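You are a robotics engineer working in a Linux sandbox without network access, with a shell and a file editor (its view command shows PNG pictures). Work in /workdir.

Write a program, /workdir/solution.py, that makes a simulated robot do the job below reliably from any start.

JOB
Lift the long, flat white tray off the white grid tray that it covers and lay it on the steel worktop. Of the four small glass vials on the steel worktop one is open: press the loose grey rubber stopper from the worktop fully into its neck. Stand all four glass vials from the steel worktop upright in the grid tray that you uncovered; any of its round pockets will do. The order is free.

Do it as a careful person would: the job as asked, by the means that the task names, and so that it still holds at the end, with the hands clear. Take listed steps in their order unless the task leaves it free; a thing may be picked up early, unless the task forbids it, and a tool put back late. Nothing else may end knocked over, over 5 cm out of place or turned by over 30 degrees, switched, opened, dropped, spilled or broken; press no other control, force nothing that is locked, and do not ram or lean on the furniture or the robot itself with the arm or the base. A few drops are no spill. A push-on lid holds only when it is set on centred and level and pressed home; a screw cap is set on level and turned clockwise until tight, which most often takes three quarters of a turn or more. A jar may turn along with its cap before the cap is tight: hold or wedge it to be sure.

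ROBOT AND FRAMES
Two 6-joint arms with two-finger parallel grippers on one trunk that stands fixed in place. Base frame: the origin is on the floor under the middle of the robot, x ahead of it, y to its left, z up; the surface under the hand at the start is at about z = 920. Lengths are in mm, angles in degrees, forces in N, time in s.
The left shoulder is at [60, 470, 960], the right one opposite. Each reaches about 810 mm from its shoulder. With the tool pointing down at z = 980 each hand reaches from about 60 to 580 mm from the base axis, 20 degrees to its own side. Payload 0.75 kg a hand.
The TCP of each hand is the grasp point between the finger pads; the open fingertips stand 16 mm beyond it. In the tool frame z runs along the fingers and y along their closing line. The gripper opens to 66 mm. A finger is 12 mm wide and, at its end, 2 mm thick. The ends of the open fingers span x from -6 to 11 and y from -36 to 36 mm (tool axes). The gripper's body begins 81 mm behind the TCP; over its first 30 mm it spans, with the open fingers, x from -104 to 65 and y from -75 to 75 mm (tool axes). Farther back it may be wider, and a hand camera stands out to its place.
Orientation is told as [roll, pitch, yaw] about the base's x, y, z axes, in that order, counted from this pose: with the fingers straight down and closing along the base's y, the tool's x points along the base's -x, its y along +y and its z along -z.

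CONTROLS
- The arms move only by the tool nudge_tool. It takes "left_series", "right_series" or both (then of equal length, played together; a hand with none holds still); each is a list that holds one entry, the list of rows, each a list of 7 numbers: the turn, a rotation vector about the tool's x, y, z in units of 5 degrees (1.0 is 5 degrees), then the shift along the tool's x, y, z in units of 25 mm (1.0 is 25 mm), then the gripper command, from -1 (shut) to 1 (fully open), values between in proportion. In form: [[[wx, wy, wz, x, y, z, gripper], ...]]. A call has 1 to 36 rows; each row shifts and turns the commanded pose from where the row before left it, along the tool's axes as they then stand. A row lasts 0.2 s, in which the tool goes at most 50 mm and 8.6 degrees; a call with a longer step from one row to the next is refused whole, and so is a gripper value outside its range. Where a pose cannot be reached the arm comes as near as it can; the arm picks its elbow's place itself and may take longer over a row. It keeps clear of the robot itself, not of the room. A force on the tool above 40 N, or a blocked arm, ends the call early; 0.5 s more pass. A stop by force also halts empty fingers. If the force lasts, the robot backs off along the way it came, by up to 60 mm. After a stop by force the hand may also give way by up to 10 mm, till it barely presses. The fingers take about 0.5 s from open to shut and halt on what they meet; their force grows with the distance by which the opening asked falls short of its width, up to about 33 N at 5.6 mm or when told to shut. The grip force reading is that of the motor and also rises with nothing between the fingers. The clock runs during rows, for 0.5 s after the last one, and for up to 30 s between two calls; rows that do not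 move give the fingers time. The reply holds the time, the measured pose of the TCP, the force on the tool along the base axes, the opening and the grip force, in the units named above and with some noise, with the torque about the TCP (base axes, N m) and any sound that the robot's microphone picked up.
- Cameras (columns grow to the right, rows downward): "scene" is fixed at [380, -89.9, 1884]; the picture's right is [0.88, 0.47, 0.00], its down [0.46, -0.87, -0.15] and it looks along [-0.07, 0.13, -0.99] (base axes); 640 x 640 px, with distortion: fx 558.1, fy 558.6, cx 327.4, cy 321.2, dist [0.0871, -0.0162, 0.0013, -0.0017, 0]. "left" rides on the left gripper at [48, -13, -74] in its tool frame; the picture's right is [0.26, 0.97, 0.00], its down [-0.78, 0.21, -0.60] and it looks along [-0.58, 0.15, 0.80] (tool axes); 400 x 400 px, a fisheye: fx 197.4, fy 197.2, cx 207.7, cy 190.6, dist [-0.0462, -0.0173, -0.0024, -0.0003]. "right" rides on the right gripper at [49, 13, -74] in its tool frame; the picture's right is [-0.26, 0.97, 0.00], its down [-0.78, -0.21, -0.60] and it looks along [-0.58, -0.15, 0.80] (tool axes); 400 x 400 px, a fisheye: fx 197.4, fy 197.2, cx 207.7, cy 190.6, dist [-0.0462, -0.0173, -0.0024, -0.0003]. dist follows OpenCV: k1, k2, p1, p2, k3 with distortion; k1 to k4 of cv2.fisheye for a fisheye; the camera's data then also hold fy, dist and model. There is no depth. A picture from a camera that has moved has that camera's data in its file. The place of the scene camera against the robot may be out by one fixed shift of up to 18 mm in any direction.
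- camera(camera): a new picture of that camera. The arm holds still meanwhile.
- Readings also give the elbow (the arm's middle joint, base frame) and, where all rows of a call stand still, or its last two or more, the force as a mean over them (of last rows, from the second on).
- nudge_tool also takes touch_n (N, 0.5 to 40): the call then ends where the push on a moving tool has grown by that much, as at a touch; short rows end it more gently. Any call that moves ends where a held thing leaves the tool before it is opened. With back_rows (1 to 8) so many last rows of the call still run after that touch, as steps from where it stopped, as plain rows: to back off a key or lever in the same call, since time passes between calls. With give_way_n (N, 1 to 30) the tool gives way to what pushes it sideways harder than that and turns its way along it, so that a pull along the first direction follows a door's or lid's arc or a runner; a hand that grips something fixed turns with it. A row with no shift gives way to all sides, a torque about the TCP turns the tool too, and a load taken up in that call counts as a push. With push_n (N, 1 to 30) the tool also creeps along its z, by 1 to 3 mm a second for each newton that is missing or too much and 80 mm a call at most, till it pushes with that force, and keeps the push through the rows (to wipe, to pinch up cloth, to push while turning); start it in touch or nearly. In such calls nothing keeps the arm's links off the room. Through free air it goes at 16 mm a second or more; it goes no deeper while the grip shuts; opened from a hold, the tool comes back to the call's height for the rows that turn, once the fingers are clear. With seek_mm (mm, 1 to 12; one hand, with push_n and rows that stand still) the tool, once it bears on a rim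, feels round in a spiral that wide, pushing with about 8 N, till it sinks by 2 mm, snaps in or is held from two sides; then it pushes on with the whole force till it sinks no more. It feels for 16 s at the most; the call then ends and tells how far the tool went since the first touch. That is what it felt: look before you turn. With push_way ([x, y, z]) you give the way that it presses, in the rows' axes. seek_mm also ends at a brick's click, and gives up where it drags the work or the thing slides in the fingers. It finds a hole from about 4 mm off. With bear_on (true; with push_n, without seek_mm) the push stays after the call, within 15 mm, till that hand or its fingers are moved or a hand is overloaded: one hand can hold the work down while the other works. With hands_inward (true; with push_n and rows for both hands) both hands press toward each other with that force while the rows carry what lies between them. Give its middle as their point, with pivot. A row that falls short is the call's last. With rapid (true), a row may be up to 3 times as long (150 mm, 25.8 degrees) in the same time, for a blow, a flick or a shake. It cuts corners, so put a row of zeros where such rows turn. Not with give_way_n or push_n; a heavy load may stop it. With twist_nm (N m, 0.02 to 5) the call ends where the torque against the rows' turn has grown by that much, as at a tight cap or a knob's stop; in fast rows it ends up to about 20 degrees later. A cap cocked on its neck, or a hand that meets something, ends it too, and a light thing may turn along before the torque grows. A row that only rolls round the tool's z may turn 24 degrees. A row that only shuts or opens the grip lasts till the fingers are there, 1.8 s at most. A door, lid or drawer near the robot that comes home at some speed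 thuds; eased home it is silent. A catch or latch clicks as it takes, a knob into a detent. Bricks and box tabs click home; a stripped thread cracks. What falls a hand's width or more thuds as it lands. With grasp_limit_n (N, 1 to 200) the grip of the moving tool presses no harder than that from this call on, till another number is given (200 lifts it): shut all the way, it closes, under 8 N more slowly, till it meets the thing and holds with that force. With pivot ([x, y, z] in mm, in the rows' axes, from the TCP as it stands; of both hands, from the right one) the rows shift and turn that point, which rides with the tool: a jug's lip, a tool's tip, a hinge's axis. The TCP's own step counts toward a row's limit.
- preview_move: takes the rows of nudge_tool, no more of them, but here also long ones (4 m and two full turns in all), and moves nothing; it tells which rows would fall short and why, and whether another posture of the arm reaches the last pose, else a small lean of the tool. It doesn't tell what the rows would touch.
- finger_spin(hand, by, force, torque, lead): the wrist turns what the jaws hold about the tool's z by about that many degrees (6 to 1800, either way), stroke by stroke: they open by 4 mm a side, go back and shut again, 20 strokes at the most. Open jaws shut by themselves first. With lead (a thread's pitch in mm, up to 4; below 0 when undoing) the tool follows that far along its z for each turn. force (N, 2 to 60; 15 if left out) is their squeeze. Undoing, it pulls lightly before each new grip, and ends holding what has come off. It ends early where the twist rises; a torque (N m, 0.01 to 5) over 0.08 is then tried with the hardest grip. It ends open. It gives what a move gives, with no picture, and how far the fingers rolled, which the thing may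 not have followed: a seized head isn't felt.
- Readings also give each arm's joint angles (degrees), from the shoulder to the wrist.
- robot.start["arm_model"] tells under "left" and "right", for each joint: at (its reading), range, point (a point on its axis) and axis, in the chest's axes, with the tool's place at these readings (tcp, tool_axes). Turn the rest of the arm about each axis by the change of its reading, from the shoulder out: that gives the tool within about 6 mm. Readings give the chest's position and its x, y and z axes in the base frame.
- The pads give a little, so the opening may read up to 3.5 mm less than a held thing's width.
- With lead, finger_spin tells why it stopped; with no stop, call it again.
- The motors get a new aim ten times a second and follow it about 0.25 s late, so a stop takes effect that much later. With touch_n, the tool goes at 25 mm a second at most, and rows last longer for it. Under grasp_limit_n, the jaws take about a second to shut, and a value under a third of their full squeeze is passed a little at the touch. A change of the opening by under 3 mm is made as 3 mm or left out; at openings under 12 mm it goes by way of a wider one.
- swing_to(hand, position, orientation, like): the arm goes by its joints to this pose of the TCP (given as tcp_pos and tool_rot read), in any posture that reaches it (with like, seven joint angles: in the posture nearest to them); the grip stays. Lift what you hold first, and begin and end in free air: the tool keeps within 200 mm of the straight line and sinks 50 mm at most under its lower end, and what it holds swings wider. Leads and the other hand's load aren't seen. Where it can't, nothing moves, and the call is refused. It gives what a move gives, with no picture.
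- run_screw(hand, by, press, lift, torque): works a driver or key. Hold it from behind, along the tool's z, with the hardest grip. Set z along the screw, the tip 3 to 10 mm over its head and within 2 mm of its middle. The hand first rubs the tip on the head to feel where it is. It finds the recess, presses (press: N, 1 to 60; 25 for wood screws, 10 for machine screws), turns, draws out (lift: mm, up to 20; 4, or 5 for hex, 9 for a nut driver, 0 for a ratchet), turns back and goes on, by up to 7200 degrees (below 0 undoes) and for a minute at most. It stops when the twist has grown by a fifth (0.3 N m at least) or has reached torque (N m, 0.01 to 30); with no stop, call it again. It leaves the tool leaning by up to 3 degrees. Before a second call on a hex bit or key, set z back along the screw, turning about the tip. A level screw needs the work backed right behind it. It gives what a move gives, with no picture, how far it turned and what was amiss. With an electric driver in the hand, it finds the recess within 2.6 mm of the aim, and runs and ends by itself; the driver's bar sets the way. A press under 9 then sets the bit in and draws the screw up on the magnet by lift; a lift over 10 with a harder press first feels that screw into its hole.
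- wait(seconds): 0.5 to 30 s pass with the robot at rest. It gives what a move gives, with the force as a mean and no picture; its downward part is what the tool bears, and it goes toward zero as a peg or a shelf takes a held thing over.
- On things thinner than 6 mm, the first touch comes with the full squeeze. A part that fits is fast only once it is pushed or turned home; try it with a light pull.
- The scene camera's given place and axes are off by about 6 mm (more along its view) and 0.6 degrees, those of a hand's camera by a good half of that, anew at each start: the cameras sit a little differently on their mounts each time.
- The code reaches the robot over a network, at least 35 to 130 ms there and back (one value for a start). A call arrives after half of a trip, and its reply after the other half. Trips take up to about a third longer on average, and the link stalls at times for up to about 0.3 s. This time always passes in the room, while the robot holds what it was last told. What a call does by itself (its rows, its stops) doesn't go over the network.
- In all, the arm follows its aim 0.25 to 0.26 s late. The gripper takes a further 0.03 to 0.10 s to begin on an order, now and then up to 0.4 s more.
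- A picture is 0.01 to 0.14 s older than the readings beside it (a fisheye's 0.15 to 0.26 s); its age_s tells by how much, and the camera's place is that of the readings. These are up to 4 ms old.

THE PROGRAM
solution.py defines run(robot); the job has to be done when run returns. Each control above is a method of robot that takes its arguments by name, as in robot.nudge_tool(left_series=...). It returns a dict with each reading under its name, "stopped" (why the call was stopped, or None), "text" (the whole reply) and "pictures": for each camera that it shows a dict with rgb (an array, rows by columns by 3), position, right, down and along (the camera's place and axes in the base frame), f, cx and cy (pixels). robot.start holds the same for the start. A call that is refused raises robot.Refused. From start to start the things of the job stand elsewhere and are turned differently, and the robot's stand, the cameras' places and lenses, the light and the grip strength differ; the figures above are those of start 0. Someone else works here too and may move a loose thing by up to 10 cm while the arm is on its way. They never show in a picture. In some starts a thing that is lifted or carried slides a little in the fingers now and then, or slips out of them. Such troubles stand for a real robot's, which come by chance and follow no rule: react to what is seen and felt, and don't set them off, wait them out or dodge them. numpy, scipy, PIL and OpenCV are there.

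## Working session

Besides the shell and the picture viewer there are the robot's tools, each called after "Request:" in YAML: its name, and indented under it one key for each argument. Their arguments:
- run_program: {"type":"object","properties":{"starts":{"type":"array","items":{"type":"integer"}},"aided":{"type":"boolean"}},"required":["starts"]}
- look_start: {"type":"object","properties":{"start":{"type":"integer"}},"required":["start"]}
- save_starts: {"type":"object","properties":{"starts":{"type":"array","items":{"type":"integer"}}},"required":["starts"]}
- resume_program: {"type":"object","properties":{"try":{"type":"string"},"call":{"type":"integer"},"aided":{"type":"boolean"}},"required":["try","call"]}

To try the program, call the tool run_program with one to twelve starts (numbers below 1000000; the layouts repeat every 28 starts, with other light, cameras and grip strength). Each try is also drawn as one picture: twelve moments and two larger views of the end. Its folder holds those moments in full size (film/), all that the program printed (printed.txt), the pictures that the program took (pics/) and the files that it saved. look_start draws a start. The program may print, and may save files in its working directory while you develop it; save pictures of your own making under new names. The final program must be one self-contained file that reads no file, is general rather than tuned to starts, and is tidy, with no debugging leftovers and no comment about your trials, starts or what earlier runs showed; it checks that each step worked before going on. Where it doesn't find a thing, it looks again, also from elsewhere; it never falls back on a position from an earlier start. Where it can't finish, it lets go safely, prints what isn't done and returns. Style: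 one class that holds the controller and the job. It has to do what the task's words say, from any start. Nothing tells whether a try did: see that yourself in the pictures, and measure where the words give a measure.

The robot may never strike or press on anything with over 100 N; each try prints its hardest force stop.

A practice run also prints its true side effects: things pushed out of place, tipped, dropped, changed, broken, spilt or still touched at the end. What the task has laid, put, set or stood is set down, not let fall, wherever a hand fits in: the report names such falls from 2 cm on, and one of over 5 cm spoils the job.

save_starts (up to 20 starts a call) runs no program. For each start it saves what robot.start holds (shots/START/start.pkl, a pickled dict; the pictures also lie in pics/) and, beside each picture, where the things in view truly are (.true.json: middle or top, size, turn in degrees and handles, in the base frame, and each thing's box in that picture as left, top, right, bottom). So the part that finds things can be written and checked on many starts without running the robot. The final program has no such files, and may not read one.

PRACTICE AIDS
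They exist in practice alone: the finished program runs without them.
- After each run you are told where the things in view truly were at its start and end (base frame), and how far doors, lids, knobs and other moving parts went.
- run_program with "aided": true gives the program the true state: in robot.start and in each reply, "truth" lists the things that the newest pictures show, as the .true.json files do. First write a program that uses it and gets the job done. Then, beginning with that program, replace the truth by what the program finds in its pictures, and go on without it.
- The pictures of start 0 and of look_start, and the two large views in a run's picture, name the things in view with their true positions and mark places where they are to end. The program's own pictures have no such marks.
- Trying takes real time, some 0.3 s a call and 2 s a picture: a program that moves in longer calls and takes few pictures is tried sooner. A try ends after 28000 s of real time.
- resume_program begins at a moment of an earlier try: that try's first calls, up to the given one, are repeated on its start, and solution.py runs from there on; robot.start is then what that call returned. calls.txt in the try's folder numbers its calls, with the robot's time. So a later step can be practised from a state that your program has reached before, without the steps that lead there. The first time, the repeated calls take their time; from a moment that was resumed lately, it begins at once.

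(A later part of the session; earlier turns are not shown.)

```bash
cd /workdir; ls runs dev; cat > /tmp/t5.py <<'E'
import pickle,numpy as np
np.set_printoptions(precision=2,suppress=True,linewidth=220,sign=' ')
R=pickle.load(open('runs/007_start3/rec.pkl','rb'))
prev=None
for x in R:
    if x[0] in('off','dith00','dith10','go') and prev is not None:
        print(x[0],'dcmd',(x[1]-prev[1])[[1,2,4]],'dmeas',(x[2]-prev[2])[[1,2,4]],'c-m',(x[1]-x[2])[[1,2,4]],'z',round(x[4][2]-x[5][2],1))
    prev=x
E
python3 /tmp/t5.py | awk 'NR<=16 || (NR>=25 && NR<=40)'
```

```text
dev:
base.py
geo.py
gridfit.py
mont.py

runs:
003_start3
004_start3
005_start3
006_start3
007_start3
008_start3
off dcmd [-1.15 -2.3   1.57] dmeas [ 0.05 -1.72  1.17] c-m [-1.59 -0.96  0.26] z 21.5
dith00 dcmd [ 1.15  2.3  -1.57] dmeas [-0.07  1.3  -1.25] c-m [-0.37  0.03 -0.06] z 3.5
off dcmd [ 1.15  0.22  1.58] dmeas [ 0.36 -0.05  2.1 ] c-m [ 0.42  0.3  -0.57] z -5.2
dith00 dcmd [-1.15 -0.22 -1.58] dmeas [-0.01  0.05 -1.64] c-m [-0.72  0.03 -0.51] z 7.5
off dcmd [-2.33  1.15  1.82] dmeas [-1.32  1.08  1.04] c-m [-1.73  0.1   0.27] z 15.5
dith00 dcmd [ 2.33 -1.15 -1.82] dmeas [ 0.35 -0.86 -1.19] c-m [ 0.25 -0.19 -0.36] z -0.6
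off dcmd [-0.39 -2.36  0.85] dmeas [ 0.   -2.14  0.34] c-m [-0.14 -0.4   0.16] z 3.9
dith00 dcmd [ 0.39  2.36 -0.85] dmeas [-0.    1.43 -0.63] c-m [ 0.24  0.53 -0.07] z -5.8
off dcmd [-0.58  2.49  0.93] dmeas [ 0.04  2.68  0.79] c-m [-0.37  0.34  0.07] z 1.2
dith00 dcmd [ 0.58 -2.49 -0.93] dmeas [ 0.01 -1.88 -0.73] c-m [ 0.19 -0.27 -0.13] z 0.1
off dcmd [-0.56 -1.82  0.13] dmeas [ 0.15 -2.06  0.21] c-m [-0.52 -0.03 -0.21] z 5.6
dith00 dcmd [ 0.56  1.82 -0.13] dmeas [-0.    1.51 -0.31] c-m [ 0.04  0.29 -0.03] z -2.3
off dcmd [ 1.95  2.17  0.36] dmeas [ 1.4   2.4   0.19] c-m [ 0.59  0.05  0.14] z -6.1
off dcmd [-0.81 -0.54 -1.36] dmeas [-0.16 -0.27 -1.37] c-m [-1.87 -0.01 -0.14] z 18.6
off dcmd [ 1.66  1.44  1.88] dmeas [ 0.56  0.92  1.61] c-m [ 0.1   0.99 -0.21] z -7.1
off dcmd [-1.75 -0.25 -1.35] dmeas [-0.95 -0.13 -1.31] c-m [-2.15  0.28 -0.38] z 19.7
go dcmd [-10.97  16.6   19.37] dmeas [-10.02  16.76  18.56] c-m [-1.63  0.09  0.74] z 11.5
off dcmd [ 2.25 -1.78 -0.94] dmeas [ 1.65 -1.56  0.01] c-m [ 0.29 -0.02 -0.34] z -2.1
dith10 dcmd [-2.25  1.78  0.94] dmeas [-0.33  1.28  0.15] c-m [-1.63  0.48  0.45] z 9.5
off dcmd [-0.45  0.25  1.27] dmeas [-0.41  0.2   1.31] c-m [-1.68  0.53  0.41] z 9.5
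dith10 dcmd [ 0.45 -0.25 -1.27] dmeas [-0.07  0.01 -0.44] c-m [-1.15  0.27 -0.42] z 7.0
off dcmd [ 1.44 -0.98 -1.83] dmeas [ 0.01 -0.47 -1.93] c-m [ 0.28 -0.24 -0.32] z -0.9
dith10 dcmd [-1.44  0.98  1.83] dmeas [-0.04  0.37  1.16] c-m [-1.12  0.37  0.35] z 6.3
off dcmd [-1.19  1.25 -0.07] dmeas [-0.47  0.83  0.25] c-m [-1.84  0.8   0.03] z 9.2
dith10 dcmd [ 1.19 -1.25  0.07] dmeas [ 0.03 -0.45  0.12] c-m [-0.68 -0.   -0.02] z 5.0
off dcmd [ 1.12  0.21 -1.7 ] dmeas [ 0.1   0.04 -1.44] c-m [ 0.34  0.16 -0.27] z -3.3
dith10 dcmd [-1.12 -0.21  1.7 ] dmeas [ 0.06 -0.06  1.1 ] c-m [-0.84  0.02  0.33] z 6.1
off dcmd [-1.92  0.62  0.57] dmeas [-0.73  0.02  1.21] c-m [-2.03  0.61 -0.31] z 11.5
dith10 dcmd [ 1.92 -0.62 -0.57] dmeas [-0.06 -0.02 -0.82] c-m [-0.05  0.01 -0.06] z 0.3
off dcmd [ 0.14 -0.2   0.71] dmeas [ 0.03 -0.12  0.29] c-m [ 0.06 -0.07  0.35] z -0.0
off dcmd [-1.2   1.7   0.05] dmeas [-0.39  1.62 -0.13] c-m [-1.5   0.33  0.12] z 9.1
off dcmd [ 1.6   0.92 -1.54] dmeas [ 0.92  0.53 -1.55] c-m [ 0.34  0.69 -0.16] z -6.1
```

```bash
cd /workdir; mkdir -p src; cat > src/00_head.py <<'E'
"""Uncover the grid tray, stopper the open vial and stand all four vials in the grid.

Lengths are in mm and poses are 4x4 matrices in the base frame. The arms' readings are off by
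some degrees, so each arm is first calibrated on the grid tray's pockets and each hand camera on
its own fingers. Things are found from above, then measured from close by just before use.
"""
from types import SimpleNamespace

import cv2
import numpy as np
from scipy import ndimage, optimize
from scipy.spatial.transform import Rotation

HANDS = ("left", "right")
UP = np.array([0.0, 0.0, 1.0])
JOINTS = [0, 1, 3, 4, 5, 6]
WAIST, SHOULDER, ELBOW, FOREARM, WRIST, ROLL = range(6)
# How far a joint's aim lies from the joint while it turns backward and forward (degrees).
SLACK = [[-0.22, -2.5, -0.4, -0.25, -0.38, -0.3], [0.22, -0.4, 0.5, 0.25, 0.38, 0.3]]
FULL_OPENING = 66.0
E
cat > src/10_motion.py <<'E'


class VialJob:
    """The controller of both arms, the eyes, and the steps of the job."""

    def __init__(self, robot):
        self.robot = robot
        self.reading = robot.start
        self.arms = {hand: self.describe_arm(hand) for hand in HANDS}

    # ---------------------------------------------------------------- geometry

    @staticmethod
    def turn(vector):
        return cv2.Rodrigues(np.asarray(vector, float))[0]

    @staticmethod
    def turn_vector(matrix):
        return Rotation.from_matrix(matrix).as_rotvec()

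    @staticmethod
    def pose(position, axes):
        u, _, vt = np.linalg.svd(np.asarray(axes, float))
        result = np.eye(4)
        result[:3, :3], result[:3, 3] = u @ vt, position
        return result

    @staticmethod
    def apply(pose, points):
        return np.asarray(points, float) @ pose[:3, :3].T + pose[:3, 3]

    @staticmethod
    def shifted(pose, by):
        result = pose.copy()
        result[:3, 3] += by
        return result

    def tool_pose(self, point, heading, lean, local=(0, 0, 0)):
        """The pose that leans the fingers towards `heading` and puts their `local` at `point`."""
        axes = Rotation.from_euler("yz", [-lean, heading], degrees=True).as_matrix() * [-1, 1, -1]
        return self.pose(np.asarray(point, float) - axes @ local, axes)

    def between(self, start, goal, share):
        turn = self.turn_vector(goal[:3, :3] @ start[:3, :3].T)
        position = start[:3, 3] + share * (goal[:3, 3] - start[:3, 3])
        return self.pose(position, self.turn(share * turn) @ start[:3, :3])

    def gap(self, start, goal):
        """The distance (mm) and the angle (degrees) between two poses."""
        angle = np.linalg.norm(self.turn_vector(goal[:3, :3] @ start[:3, :3].T))
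        return np.linalg.norm(goal[:3, 3] - start[:3, 3]), np.degrees(angle)

    # ---------------------------------------------------------------- kinematics

    def describe_arm(self, hand):
        model = self.reading["arm_model"][hand]
        chest = np.array(self.reading["chest position"])
        axes = np.array(model["axis"])[JOINTS]
        tool = self.pose(chest + model["tcp"], np.transpose(model["tool_axes"]))
        angles = np.radians(model["at"])[JOINTS]
        return SimpleNamespace(
            hand=hand, rest=angles, tool=tool, limits=np.radians(model["range"])[JOINTS],
            points=chest + np.array(model["point"])[JOINTS],
            axes=axes / np.linalg.norm(axes, axis=1, keepdims=True),
            camera=np.linalg.inv(tool) @ self.camera_pose(self.reading["pictures"][hand]),
            offsets=np.zeros(6), slack=np.radians(SLACK), aim=None, grip=1.0, sightings=[])

    def camera_pose(self, picture):
        return self.pose(picture["position"],
                         np.transpose([picture["right"], picture["down"], picture["along"]]))

    def forward(self, arm, angles):
        """The tool's pose and the Jacobian at these joint angles."""
        chain = np.eye(4)
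        points, axes = np.zeros((6, 3)), np.zeros((6, 3))
        for j in range(6):
            points[j], axes[j] = self.apply(chain, arm.points[j]), chain[:3, :3] @ arm.axes[j]
            link = np.eye(4)
            link[:3, :3] = self.turn(arm.axes[j] * (angles[j] - arm.rest[j]))
            link[:3, 3] = arm.points[j] - link[:3, :3] @ arm.points[j]
            chain = chain @ link
        tool = chain @ arm.tool
        return tool, np.vstack([np.cross(axes, tool[:3, 3] - points).T, axes.T])

    def inverse(self, arm, goal, angles):
        """The joint angles near `angles` that give this pose, or None."""
        angles = np.array(angles)
        for _ in range(40):
            tool, jacobian = self.forward(arm, angles)
            error = np.r_[goal[:3, 3] - tool[:3, 3], self.turn_vector(goal[:3, :3] @ tool[:3, :3].T)]
            if np.abs(error[:3]).max() < 0.01 and np.abs(error[3:]).max() < 1e-4:
                return angles
            step = np.linalg.lstsq(jacobian, error, rcond=None)[0]
            angles += step * min(1.0, 0.25 / np.abs(step).max())
        return None

    def read_angles(self, arm, tool=None):
        """The joint angles as read, made finer with the tool's read pose."""
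        coarse = np.radians(self.reading[f"{arm.hand}_joint angles"])[JOINTS]
        if tool is None:
            axes = Rotation.from_euler("xyz", self.reading[f"{arm.hand}_tool_rot"], degrees=True)
            tool = self.pose(self.reading[f"{arm.hand}_tcp_pos"], axes.as_matrix() * [-1, 1, -1])
        fine = self.inverse(arm, tool, coarse)
        return coarse if fine is None else fine

    def where(self, arm):
        """The tool's true pose."""
        return self.forward(arm, self.read_angles(arm) + arm.offsets)[0]

    # ---------------------------------------------------------------- motion

    def send(self, arm, aims, **options):
        """Command a row for each of these joint aims; the gripper keeps its order."""
        rows, last = [], self.forward(arm, arm.aim)[0]
        for aim in aims:
            goal = self.forward(arm, aim)[0]
            distance, angle = self.gap(last, goal)
            parts, start = int(max(distance / 48, angle / 8.2)) + 1, last
            for part in range(1, parts + 1):
                stop = self.between(start, goal, part / parts)
                step = np.linalg.inv(last) @ stop
                rows.append([*np.degrees(self.turn_vector(step[:3, :3])) / 5, *step[:3, 3] / 25, arm.grip])
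                last = stop
        arm.aim = aims[-1].copy()
        for first in range(0, len(rows), 36):
            series = {f"{arm.hand}_series": [np.array(rows[first:first + 36]).tolist()]}
            self.reading = self.robot.nudge_tool(**series, **options)
            if self.reading["stopped"] or "out of reach" in self.reading["text"]:
                self.relax(arm)
                return False
        return True

    def relax(self, arm):
        """Put the aim amid each joint's slack, where the arm stands still and presses on nothing."""
        arm.aim = self.read_angles(arm) + arm.slack.mean(axis=0)
        goal = self.forward(arm, arm.aim)[0]
        angles = Rotation.from_matrix(goal[:3, :3] * [-1, 1, -1]).as_euler("xyz", degrees=True)
        self.reading = self.robot.swing_to(hand=arm.hand, position=goal[:3, 3].tolist(),
                                           orientation=angles.tolist())

    def follow(self, arm, path, learn=True):
        """Lead the joints along `path`, taking up their slack, and leave them relaxed at its end."""
        path = np.vstack([self.read_angles(arm), path])
        steps = np.diff(path, axis=0)
        middle = arm.slack.mean(axis=0)
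        leads, run, lead = [], np.zeros(6), middle
        for step in steps:
            moving = np.abs(step) > np.radians(0.004)
            lead = np.where(moving, np.where(step > 0, arm.slack[1], arm.slack[0]), lead)
            run = np.where(step * run < 0, step, run + step)
            leads.append(lead)
        aims = [path[0] + (leads[0] + 2 * middle) / 3, path[0] + (5 * leads[0] + middle) / 6]
        aims += list(path[1:] + leads)
        aims += [aims[-1], path[-1] + (lead + middle) / 2, path[-1] + middle]
        if not self.send(arm, aims):
            return False
        if learn:
            missed = np.clip(path[-1] - self.read_angles(arm), -0.012, 0.012)
            missed *= np.abs(run) > np.radians(0.8)
            arm.slack += missed * np.where([run < 0, run > 0], 0.4, 0.15)
        return True

    def move(self, arm, *goals, speed=28.0):
        """Move the tool in straight lines through these true poses, at `speed` mm a row."""
        angles = self.read_angles(arm) + arm.offsets
        start, path = self.forward(arm, angles)[0], []
        for goal in goals:
            distance, angle = self.gap(start, goal)
            count = int(1.5 * max(distance / speed, angle / 6)) + 3
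            for share in np.arange(1, count + 1) / count:
                pose = self.between(start, goal, (1 - np.cos(np.pi * share)) / 2)
                angles = self.inverse(arm, pose, angles)
                if angles is None:
                    return False
                path.append(angles - arm.offsets)
            start = goal
        return self.follow(arm, path)
E
cat > dev/harness.py <<'E'


import pickle, time, traceback
class Logged:
    def __init__(s, robot):
        s.r = robot; s.start = robot.start; s.Refused = robot.Refused; s.log = [('start', {}, dict(robot.start))]
    def __getattr__(s, name):
        def f(**k):
            o = getattr(s.r, name)(**k); s.log.append((name, k, dict(o))); return o
        return f
    def save(s): pickle.dump(s.log, open('log.pkl', 'wb'))
def run(robot):
    np.set_printoptions(precision=2, suppress=True, linewidth=220, sign=' ')
    r = Logged(robot)
    try: experiment(r)
    finally: r.save()
E
cat > /tmp/exp.py <<'E'
def experiment(robot):
    J=VialJob(robot); a=J.arms['right']; l=J.arms['left']
    robot_start=dict(robot.start)
    for b in (a,l):
        p=J.where(b); J.relax(b); print('relax moved',(J.where(b)-p)[:3,3])
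    J.move(l,J.tool_pose([250,400,1120],-20,0))
    rng=np.random.default_rng(0)
    def rad(P): return np.degrees(np.arctan2(P[1]+470,P[0]-60))
    for k in range(8):
        while True:
            P=np.array([rng.uniform(300,560),rng.uniform(-300,50),1075.]); th=rng.uniform(0,32); T=J.tool_pose(P,rad(P),th)
            q=J.inverse(a,T,J.read_angles(a))
            if q is not None and np.degrees(q[2])>38: break
        for d in ([0,0,0],[0,0,-30],rng.uniform(-4,4,3)*[1,1,0]+[0,0,-30],[0,0,-40],[0,0,-10]):
            G=J.shifted(T,d); J.move(a,G,speed=28 if d[2]==0 else 8)
            print(k,np.round(P),round(th),np.round(d),'err',(J.where(a)-G)[:3,3],np.degrees(J.read_angles(a)-J.inverse(a,G,q))[:5])
    print(np.degrees(a.slack))
    P=[400,-330,1040]; a.grip=-1; J.move(a,J.tool_pose(P,rad(P),0)); P[2]=950; J.move(a,J.tool_pose(P,rad(P),0),speed=8)
    q=J.read_angles(a); base=a.aim.copy()
    for i in range(1,13):
        J.send(a,[base+np.radians([0,i-.5,0,0,0,0]),base+np.radians([0,i,0,0,0,0])]+[base+np.radians([0,i,0,0,0,0])]*2); o=J.reading
        print('sh',i,o['right_tcp_pos'],np.degrees(a.aim-J.read_angles(a)),o['right_wrist_force'],o['right_wrist_torque'],o['stopped'])
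        if o['stopped']: break
    J.relax(a); J.move(a,J.tool_pose(P,rad(P),0),speed=8)
    for n in (5,10,20,30):
        o=J.reading=robot.nudge_tool(right_series=[[[0,0,0,0,0,0,-1]]*12],push_n=n)
        print('push',n,o['right_tcp_pos'],o['right_tool_rot'],o['right_wrist_force'],o['stopped'],[t for t in o['text'].split('\n') if ': [' not in t and 'gripper' not in t])
    J.relax(a); print(J.reading['right_tcp_pos'],J.reading['right_wrist_force'])
E
cat src/00_head.py src/10_motion.py dev/harness.py /tmp/exp.py > solution.py; python3 -m py_compile solution.py
```

```text
(no output)
```

Request:
run_program:
  starts: [3]
  aided: true

```text
start 3: the program ran to its end; ended at 175 s after 69 calls; force stops 5, the hardest at 53 N; side effects: none; picture: runs/009_start3/film.png
truly, at the start (base frame, mm): flat white tray middle [430.0, 50.0, 957.0], turned -90.0 degrees; steel worktop top [426.0, 197.0, 920.0], turned -90.0 degrees; glass vial middle [440.0, -212.0, 944.0], turned 170.0 degrees; side grid tray middle [430.0, 50.0, 934.0], turned -90.0 degrees; stoppered vial middle [530.0, 250.0, 944.0], turned -90.0 degrees; stoppered vial middle [520.0, -150.0, 944.0], turned -90.0 degrees; stoppered vial middle [360.0, -250.0, 944.0], turned -90.0 degrees; rubber stopper middle [360.0, -250.0, 966.0], turned -90.0 degrees; rubber stopper middle [330.0, -150.0, 925.0], turned -90.0 degrees; rubber stopper middle [520.0, -150.0, 966.0], turned -90.0 degrees; rubber stopper middle [530.0, 250.0, 966.0], turned -90.0 degrees
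truly, at the end (base frame, mm): flat white tray middle [430.0, 50.0, 957.0], turned -90.0 degrees; steel worktop top [426.0, 197.0, 920.0], turned -90.0 degrees; glass vial middle [440.0, -212.0, 944.0], turned 170.0 degrees; side grid tray middle [430.0, 50.0, 934.0], turned -90.0 degrees; stoppered vial middle [530.0, 250.0, 944.0], turned -90.0 degrees; stoppered vial middle [520.0, -150.0, 944.0], turned -90.0 degrees; stoppered vial middle [360.0, -250.0, 944.0], turned -90.0 degrees; rubber stopper middle [360.0, -250.0, 966.0], turned -90.0 degrees; rubber stopper middle [330.0, -150.0, 925.0], turned -90.0 degrees; rubber stopper middle [520.0, -150.0, 966.0], turned -90.0 degrees; rubber stopper middle [530.0, 250.0, 966.0], turned -90.0 degrees; central grid tray middle [766.0, -126.0, 934.0], turned -90.0 degrees
truly, parts that move: infeed switch turns from 0 (shut) to 60 (open) degrees: 0 at the start, 0 to 0 on the way, 0 at the end; main switch turns from 0 (shut) to 60 (open) degrees: 60 at the start, 60 to 60 on the way, 60 at the end; fill button slides from 0 (shut) to 4 (open) mm: -0 at the start, -0 to -0 on the way, -0 at the end; lane stop peg slides from 0 (shut) to 25 (open) mm: 0 at the start, 0 to 0 on the way, 0 at the end; outfeed switch turns from 0 (shut) to 60 (open) degrees: 0 at the start, 0 to 0 on the way, 0 at the end
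 0   0 -10] err [-0.64 -0.03 -1.5 ] [-0.   -0.03  0.31  0.18 -0.19]
7 [ 387. -247. 1075.] 14 [ 0  0  0] err [ 0.41 -0.5   2.8 ] [-0.15 -0.36 -0.03  0.12 -0.21]
7 [ 387. -247. 1075.] 14 [  0   0 -30] err [-0.59  0.4   2.  ] [ 0.08 -0.26 -0.04  0.03  0.01]
7 [ 387. -247. 1075.] 14 [  2.  -2. -30.] err [ 0.44 -0.94  0.1 ] [-0.14 -0.09  0.1  -0.02 -0.1 ]
7 [ 387. -247. 1075.] 14 [  0   0 -40] err [-0.09  0.1   0.7 ] [-0.   -0.07 -0.04  0.05  0.02]
7 [ 387. -247. 1075.] 14 [  0   0 -10] err [ 0.61 -1.2   1.2 ] [-0.16 -0.22  0.07 -0.06 -0.14]
[[-0.13 -2.2  -0.67 -0.26  0.08 -0.21]
 [ 0.21 -0.2  -0.23  0.21  0.06  0.33]]
sh 1 [399.5, -329.3, 950.1] [ 0.02 -0.02 -0.67 -0.24  0.21  0.23] [-7.7, -1.8, 0.6] [-0.02, 0.06, -0.01] None
sh 2 [399.6, -329.5, 943.2] [ 0.06 -0.16 -0.59 -0.24  0.16  0.17] [-7.2, -1.8, 1.4] [-0.04, 0.23, -0.03] None
sh 3 [399.5, -329.6, 938.1] [ 0.06  0.08 -0.63 -0.24  0.27  0.18] [-3.5, -1.1, 3.3] [-0.11, 0.29, -0.01] None
sh 4 [399.6, -330.0, 935.7] [ 0.13  0.68 -0.59 -0.24  0.23  0.24] [-12.7, -4.4, 6.9] [0.12, -0.27, -0.01] None
sh 5 [399.9, -330.0, 935.6] [ 0.14  1.44 -0.3  -0.23 -0.12  0.25] [-17.3, -6.9, 16.0] [0.13, -0.3, -0.01] None
sh 6 [400.1, -330.1, 935.6] [ 0.17  2.16  0.06 -0.23 -0.61  0.27] [-21.3, -8.4, 22.1] [0.11, -0.3, -0.02] None
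sh 7 [400.4, -329.8, 935.6] [ 0.14  3.1   0.15 -0.23 -0.63  0.25] [-20.5, -8.3, 31.1] [0.15, -0.09, -0.06] None
sh 8 [399.7, -328.6, 935.8] [ 0.11 -1.06 -0.58 -0.02  0.12  0.13] [0.7, 0.9, -1.4] [-0.01, 0.04, 0.02] None
sh 9 [400.0, -328.5, 935.9] [ 0.04 -1.03 -0.59 -0.03  0.09  0.05] [-0.5, 0.7, -2.0] [0.0, -0.2, 0.07] None
sh 10 [400.2, -328.4, 935.9] [ 0.04 -1.03 -0.6  -0.03  0.11  0.05] [-0.6, 0.0, -4.2] [0.1, -0.33, 0.02] None
sh 11 [400.4, -328.5, 935.9] [ 0.04 -1.03 -0.6  -0.03  0.11  0.05] [-1.0, -0.2, -4.5] [0.07, -0.34, 0.02] None
sh 12 [400.5, -328.5, 935.9] [ 0.04 -0.99 -0.66 -0.03  0.22  0.06] [-0.5, -0.9, -1.6] [0.01, -0.11, 0.02] None
push 5 [403.6, -328.6, 935.8] [0.1, -1.7, 22.1] [4.6, 1.8, 19.5] None ['time_s: 165.3', 'stops so far: 5, the hardest at 53 N']
push 10 [403.6, -328.6, 935.8] [0.1, -1.7, 22.1] [0.4, 1.3, 14.7] None ['time_s: 168.3', 'stops so far: 5, the hardest at 53 N']
push 20 [403.6, -328.7, 935.8] [0.1, -2.3, 22.1] [-1.9, 0.0, 25.0] None ['time_s: 171.3', 'stops so far: 5, the hardest at 53 N']
push 30 [403.7, -328.8, 935.7] [0.1, -2.8, 22.1] [-4.7, -1.7, 38.1] None ['time_s: 174.3', 'stops so far: 5, the hardest at 53 N']
[403.2, -328.7, 936.0] [0.3, 0.9, 0.0]
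```

```bash
cd /workdir; head -n 36 runs/009_start3/printed.txt
```

```text
relax moved [-0.7 -0.5 -0. ]
relax moved [ 0.3 -0.1 -0.4]
0 [ 466. -206. 1075.] 1 [ 0  0  0] err [-0.61 -1.43  1.7 ] [-0.1  -0.14 -0.11  0.    0.36]
0 [ 466. -206. 1075.] 1 [  0   0 -30] err [-0.11  0.87 -5.2 ] [ 0.05  0.21  0.65  0.1  -0.55]
0 [ 466. -206. 1075.] 1 [ -4.   3. -30.] err [-1.54 -0.63 -3.1 ] [ 0.16  0.03  0.53 -0.3   0.05]
0 [ 466. -206. 1075.] 1 [  0   0 -40] err [-1.21 -0.63 -1.  ] [ 0.02 -0.    0.19 -0.    0.22]
0 [ 466. -206. 1075.] 1 [  0   0 -10] err [-0.61  0.37 -1.2 ] [ 0.03  0.15 -0.02  0.1   0.18]
1 [ 523. -288. 1075.] 23 [ 0  0  0] err [-1.73 -0.26  0.8 ] [ 0.01 -0.38  0.39  0.09 -0.06]
1 [ 523. -288. 1075.] 23 [  0   0 -30] err [-0.33  0.95  0.4 ] [ 0.05 -0.03 -0.03  0.19  0.  ]
1 [ 523. -288. 1075.] 23 [ -3.   3. -30.] err [ 0.77 -0.06 -0.4 ] [ 0.02  0.11 -0.06 -0.16 -0.1 ]
1 [ 523. -288. 1075.] 23 [  0   0 -40] err [-0.53 -0.86  0.8 ] [-0.02 -0.26  0.25 -0.14 -0.14]
1 [ 523. -288. 1075.] 23 [  0   0 -10] err [-2.33 -0.86  0.  ] [ 0.   -0.34  0.41  0.01  0.18]
2 [ 378. -152. 1075.] 1 [ 0  0  0] err [-1.13 -0.44  3.3 ] [ 0.02 -0.38 -0.07  0.1   0.15]
2 [ 378. -152. 1075.] 1 [  0   0 -30] err [ 0.77  0.06  1.3 ] [-0.06 -0.   -0.25  0.    0.05]
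2 [ 378. -152. 1075.] 1 [ -3.   1. -30.] err [-0.32 -0.81  0.2 ] [-0.04 -0.39  0.55 -0.   -0.45]
2 [ 378. -152. 1075.] 1 [  0   0 -40] err [-0.13 -0.14  0.5 ] [ 0.   -0.11  0.07 -0.   -0.05]
2 [ 378. -152. 1075.] 1 [  0   0 -10] err [ 0.67 -0.14 -0.9 ] [-0.03  0.23 -0.17 -0.1   0.15]
3 [ 460. -166. 1075.] 32 [ 0  0  0] err [-0.4  -0.99 -0.3 ] [ 0.01 -0.29  0.5  -0.23 -0.4 ]
3 [ 460. -166. 1075.] 32 [  0   0 -30] err [-1.1  -0.19 -0.4 ] [-0.06 -0.07  0.09  0.39  0.19]
3 [ 460. -166. 1075.] 32 [  4.   1. -30.] err [ 0.45 -0.07  0.8 ] [-0.06 -0.   -0.12  0.07  0.03]
3 [ 460. -166. 1075.] 32 [  0   0 -40] err [-0.   -0.49  1.1 ] [-0.02 -0.18  0.1  -0.09 -0.11]
3 [ 460. -166. 1075.] 32 [  0   0 -10] err [-1.6  -0.59  0.3 ] [-0.01 -0.31  0.35  0.21 -0.03]
4 [  426.    11.  1075.] 30 [ 0  0  0] err [-0.62  1.88 -0.1 ] [ 0.13  0.48 -0.85  0.07  0.46]
4 [  426.    11.  1075.] 30 [  0   0 -30] err [ 2.68 -0.62 -4.4 ] [-0.18  0.45 -0.02 -0.19 -0.15]
4 [  426.    11.  1075.] 30 [ -1.   1. -30.] err [ 1.02  0.51 -3.7 ] [-0.05  0.53 -0.32  0.02  0.18]
4 [  426.    11.  1075.] 30 [  0   0 -40] err [ 0.58 -0.02 -4.  ] [-0.07  0.26  0.23  0.08 -0.2 ]
4 [  426.    11.  1075.] 30 [  0   0 -10] err [ 1.28 -0.32  0.6 ] [-0.05  0.3  -0.66 -0.2   0.45]
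5 [ 455. -182. 1075.] 13 [ 0  0  0] err [ 2.38  0.23  0.3 ] [-0.04  0.27 -0.43 -0.25 -0.11]
5 [ 455. -182. 1075.] 13 [  0   0 -30] err [-1.42 -0.07  1.4 ] [ 0.05 -0.59  0.68  0.1  -0.55]
5 [ 455. -182. 1075.] 13 [  3.  -2. -30.] err [-1.34 -1.39  1.5 ] [-0.06 -0.52  0.52  0.05 -0.16]
5 [ 455. -182. 1075.] 13 [  0   0 -40] err [ 0.88  0.13  1.9 ] [-0.02 -0.1  -0.16 -0.06 -0.11]
5 [ 455. -182. 1075.] 13 [  0   0 -10] err [-0.92 -0.47  1.3 ] [ 0.08 -0.17  0.   -0.15  0.2 ]
6 [ 322.   -9. 1075.] 25 [ 0  0  0] err [ 0.16 -1.13  0.  ] [-0.03 -0.14  0.18 -0.14  0.04]
6 [ 322.   -9. 1075.] 25 [  0   0 -30] err [-0.54  0.77  2.  ] [ 0.1  -0.06 -0.24 -0.01  0.08]
6 [ 322.   -9. 1075.] 25 [ -2.   3. -30.] err [ 0.24 -0.44  0.2 ] [-0.07 -0.13  0.19  0.07 -0.17]
6 [ 322.   -9. 1075.] 25 [  0   0 -40] err [ 1.06 -0.13  0.  ] [-0.1   0.08 -0.11 -0.03  0.02]
```

```bash
cd /workdir; ls; ls src dev runs; cat src/00_head.py src/10_motion.py
```

```text
__pycache__
dev
pics
runs
shots
solution.py
src
start0
v
dev:
base.py
geo.py
gridfit.py
harness.py
mont.py

runs:
003_start3
004_start3
005_start3
006_start3
007_start3
008_start3
009_start3

src:
00_head.py
10_motion.py
"""Uncover the grid tray, stopper the open vial and stand all four vials in the grid.

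Lengths are in mm and poses are 4x4 matrices in the base frame. The arms' readings are off by
some degrees, so each arm is first calibrated on the grid tray's pockets and each hand camera on
its own fingers. Things are found from above, then measured from close by just before use.
"""
from types import SimpleNamespace

import cv2
import numpy as np
from scipy import ndimage, optimize
from scipy.spatial.transform import Rotation

HANDS = ("left", "right")
UP = np.array([0.0, 0.0, 1.0])
JOINTS = [0, 1, 3, 4, 5, 6]
WAIST, SHOULDER, ELBOW, FOREARM, WRIST, ROLL = range(6)
# How far a joint's aim lies from the joint while it turns backward and forward (degrees).
SLACK = [[-0.22, -2.5, -0.4, -0.25, -0.38, -0.3], [0.22, -0.4, 0.5, 0.25, 0.38, 0.3]]
FULL_OPENING = 66.0


class VialJob:
    """The controller of both arms, the eyes, and the steps of the job."""

    def __init__(self, robot):
        self.robot = robot
        self.reading = robot.start
        self.arms = {hand: self.describe_arm(hand) for hand in HANDS}

    # ---------------------------------------------------------------- geometry

    @staticmethod
    def turn(vector):
        return cv2.Rodrigues(np.asarray(vector, float))[0]

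    @staticmethod
    def turn_vector(matrix):
        return Rotation.from_matrix(matrix).as_rotvec()

    @staticmethod
    def pose(position, axes):
        u, _, vt = np.linalg.svd(np.asarray(axes, float))
        result = np.eye(4)
        result[:3, :3], result[:3, 3] = u @ vt, position
        return result

    @staticmethod
    def apply(pose, points):
        return np.asarray(points, float) @ pose[:3, :3].T + pose[:3, 3]

    @staticmethod
    def shifted(pose, by):
        result = pose.copy()
        result[:3, 3] += by
        return result

    def tool_pose(self, point, heading, lean, local=(0, 0, 0)):
        """The pose that leans the fingers towards `heading` and puts their `local` at `point`."""
        axes = Rotation.from_euler("yz", [-lean, heading], degrees=True).as_matrix() * [-1, 1, -1]
        return self.pose(np.asarray(point, float) - axes @ local, axes)

    def between(self, start, goal, share):
        turn = self.turn_vector(goal[:3, :3] @ start[:3, :3].T)
        position = start[:3, 3] + share * (goal[:3, 3] - start[:3, 3])
        return self.pose(position, self.turn(share * turn) @ start[:3, :3])

    def gap(self, start, goal):
        """The distance (mm) and the angle (degrees) between two poses."""
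        angle = np.linalg.norm(self.turn_vector(goal[:3, :3] @ start[:3, :3].T))
        return np.linalg.norm(goal[:3, 3] - start[:3, 3]), np.degrees(angle)

    # ---------------------------------------------------------------- kinematics

    def describe_arm(self, hand):
        model = self.reading["arm_model"][hand]
        chest = np.array(self.reading["chest position"])
        axes = np.array(model["axis"])[JOINTS]
        tool = self.pose(chest + model["tcp"], np.transpose(model["tool_axes"]))
        angles = np.radians(model["at"])[JOINTS]
        return SimpleNamespace(
            hand=hand, rest=angles, tool=tool, limits=np.radians(model["range"])[JOINTS],
            points=chest + np.array(model["point"])[JOINTS],
            axes=axes / np.linalg.norm(axes, axis=1, keepdims=True),
            camera=np.linalg.inv(tool) @ self.camera_pose(self.reading["pictures"][hand]),
            offsets=np.zeros(6), slack=np.radians(SLACK), aim=None, grip=1.0, sightings=[])

    def camera_pose(self, picture):
        return self.pose(picture["position"],
                         np.transpose([picture["right"], picture["down"], picture["along"]]))

    def forward(self, arm, angles):
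        """The tool's pose and the Jacobian at these joint angles."""
        chain = np.eye(4)
        points, axes = np.zeros((6, 3)), np.zeros((6, 3))
        for j in range(6):
            points[j], axes[j] = self.apply(chain, arm.points[j]), chain[:3, :3] @ arm.axes[j]
            link = np.eye(4)
            link[:3, :3] = self.turn(arm.axes[j] * (angles[j] - arm.rest[j]))
            link[:3, 3] = arm.points[j] - link[:3, :3] @ arm.points[j]
            chain = chain @ link
        tool = chain @ arm.tool
        return tool, np.vstack([np.cross(axes, tool[:3, 3] - points).T, axes.T])

    def inverse(self, arm, goal, angles):
        """The joint angles near `angles` that give this pose, or None."""
        angles = np.array(angles)
        for _ in range(40):
            tool, jacobian = self.forward(arm, angles)
            error = np.r_[goal[:3, 3] - tool[:3, 3], self.turn_vector(goal[:3, :3] @ tool[:3, :3].T)]
            if np.abs(error[:3]).max() < 0.01 and np.abs(error[3:]).max() < 1e-4:
                return angles
            step = np.linalg.lstsq(jacobian, error, rcond=None)[0]
            angles += step * min(1.0, 0.25 / np.abs(step).max())
        return None

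    def read_angles(self, arm, tool=None):
        """The joint angles as read, made finer with the tool's read pose."""
        coarse = np.radians(self.reading[f"{arm.hand}_joint angles"])[JOINTS]
        if tool is None:
            axes = Rotation.from_euler("xyz", self.reading[f"{arm.hand}_tool_rot"], degrees=True)
            tool = self.pose(self.reading[f"{arm.hand}_tcp_pos"], axes.as_matrix() * [-1, 1, -1])
        fine = self.inverse(arm, tool, coarse)
        return coarse if fine is None else fine

    def where(self, arm):
        """The tool's true pose."""
        return self.forward(arm, self.read_angles(arm) + arm.offsets)[0]

    # ---------------------------------------------------------------- motion

    def send(self, arm, aims, **options):
        """Command a row for each of these joint aims; the gripper keeps its order."""
        rows, last = [], self.forward(arm, arm.aim)[0]
        for aim in aims:
            goal = self.forward(arm, aim)[0]
            distance, angle = self.gap(last, goal)
            parts, start = int(max(distance / 48, angle / 8.2)) + 1, last
            for part in range(1, parts + 1):
                stop = self.between(start, goal, part / parts)
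                step = np.linalg.inv(last) @ stop
                rows.append([*np.degrees(self.turn_vector(step[:3, :3])) / 5, *step[:3, 3] / 25, arm.grip])
                last = stop
        arm.aim = aims[-1].copy()
        for first in range(0, len(rows), 36):
            series = {f"{arm.hand}_series": [np.array(rows[first:first + 36]).tolist()]}
            self.reading = self.robot.nudge_tool(**series, **options)
            if self.reading["stopped"] or "out of reach" in self.reading["text"]:
                self.relax(arm)
                return False
        return True

    def relax(self, arm):
        """Put the aim amid each joint's slack, where the arm stands still and presses on nothing."""
        arm.aim = self.read_angles(arm) + arm.slack.mean(axis=0)
        goal = self.forward(arm, arm.aim)[0]
        angles = Rotation.from_matrix(goal[:3, :3] * [-1, 1, -1]).as_euler("xyz", degrees=True)
        self.reading = self.robot.swing_to(hand=arm.hand, position=goal[:3, 3].tolist(),
                                           orientation=angles.tolist())

    def follow(self, arm, path, learn=True):
        """Lead the joints along `path`, taking up their slack, and leave them relaxed at its end."""
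        path = np.vstack([self.read_angles(arm), path])
        steps = np.diff(path, axis=0)
        middle = arm.slack.mean(axis=0)
        leads, run, lead = [], np.zeros(6), middle
        for step in steps:
            moving = np.abs(step) > np.radians(0.004)
            lead = np.where(moving, np.where(step > 0, arm.slack[1], arm.slack[0]), lead)
            run = np.where(step * run < 0, step, run + step)
            leads.append(lead)
        aims = [path[0] + (leads[0] + 2 * middle) / 3, path[0] + (5 * leads[0] + middle) / 6]
        aims += list(path[1:] + leads)
        aims += [aims[-1], path[-1] + (lead + middle) / 2, path[-1] + middle]
        if not self.send(arm, aims):
            return False
        if learn:
            missed = np.clip(path[-1] - self.read_angles(arm), -0.012, 0.012)
            missed *= np.abs(run) > np.radians(0.8)
            arm.slack += missed * np.where([run < 0, run > 0], 0.4, 0.15)
        return True

    def move(self, arm, *goals, speed=28.0):
        """Move the tool in straight lines through these true poses, at `speed` mm a row."""
        angles = self.read_angles(arm) + arm.offsets
        start, path = self.forward(arm, angles)[0], []
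        for goal in goals:
            distance, angle = self.gap(start, goal)
            count = int(1.5 * max(distance / speed, angle / 6)) + 3
            for share in np.arange(1, count + 1) / count:
                pose = self.between(start, goal, (1 - np.cos(np.pi * share)) / 2)
                angles = self.inverse(arm, pose, angles)
                if angles is None:
                    return False
                path.append(angles - arm.offsets)
            start = goal
        return self.follow(arm, path)
```

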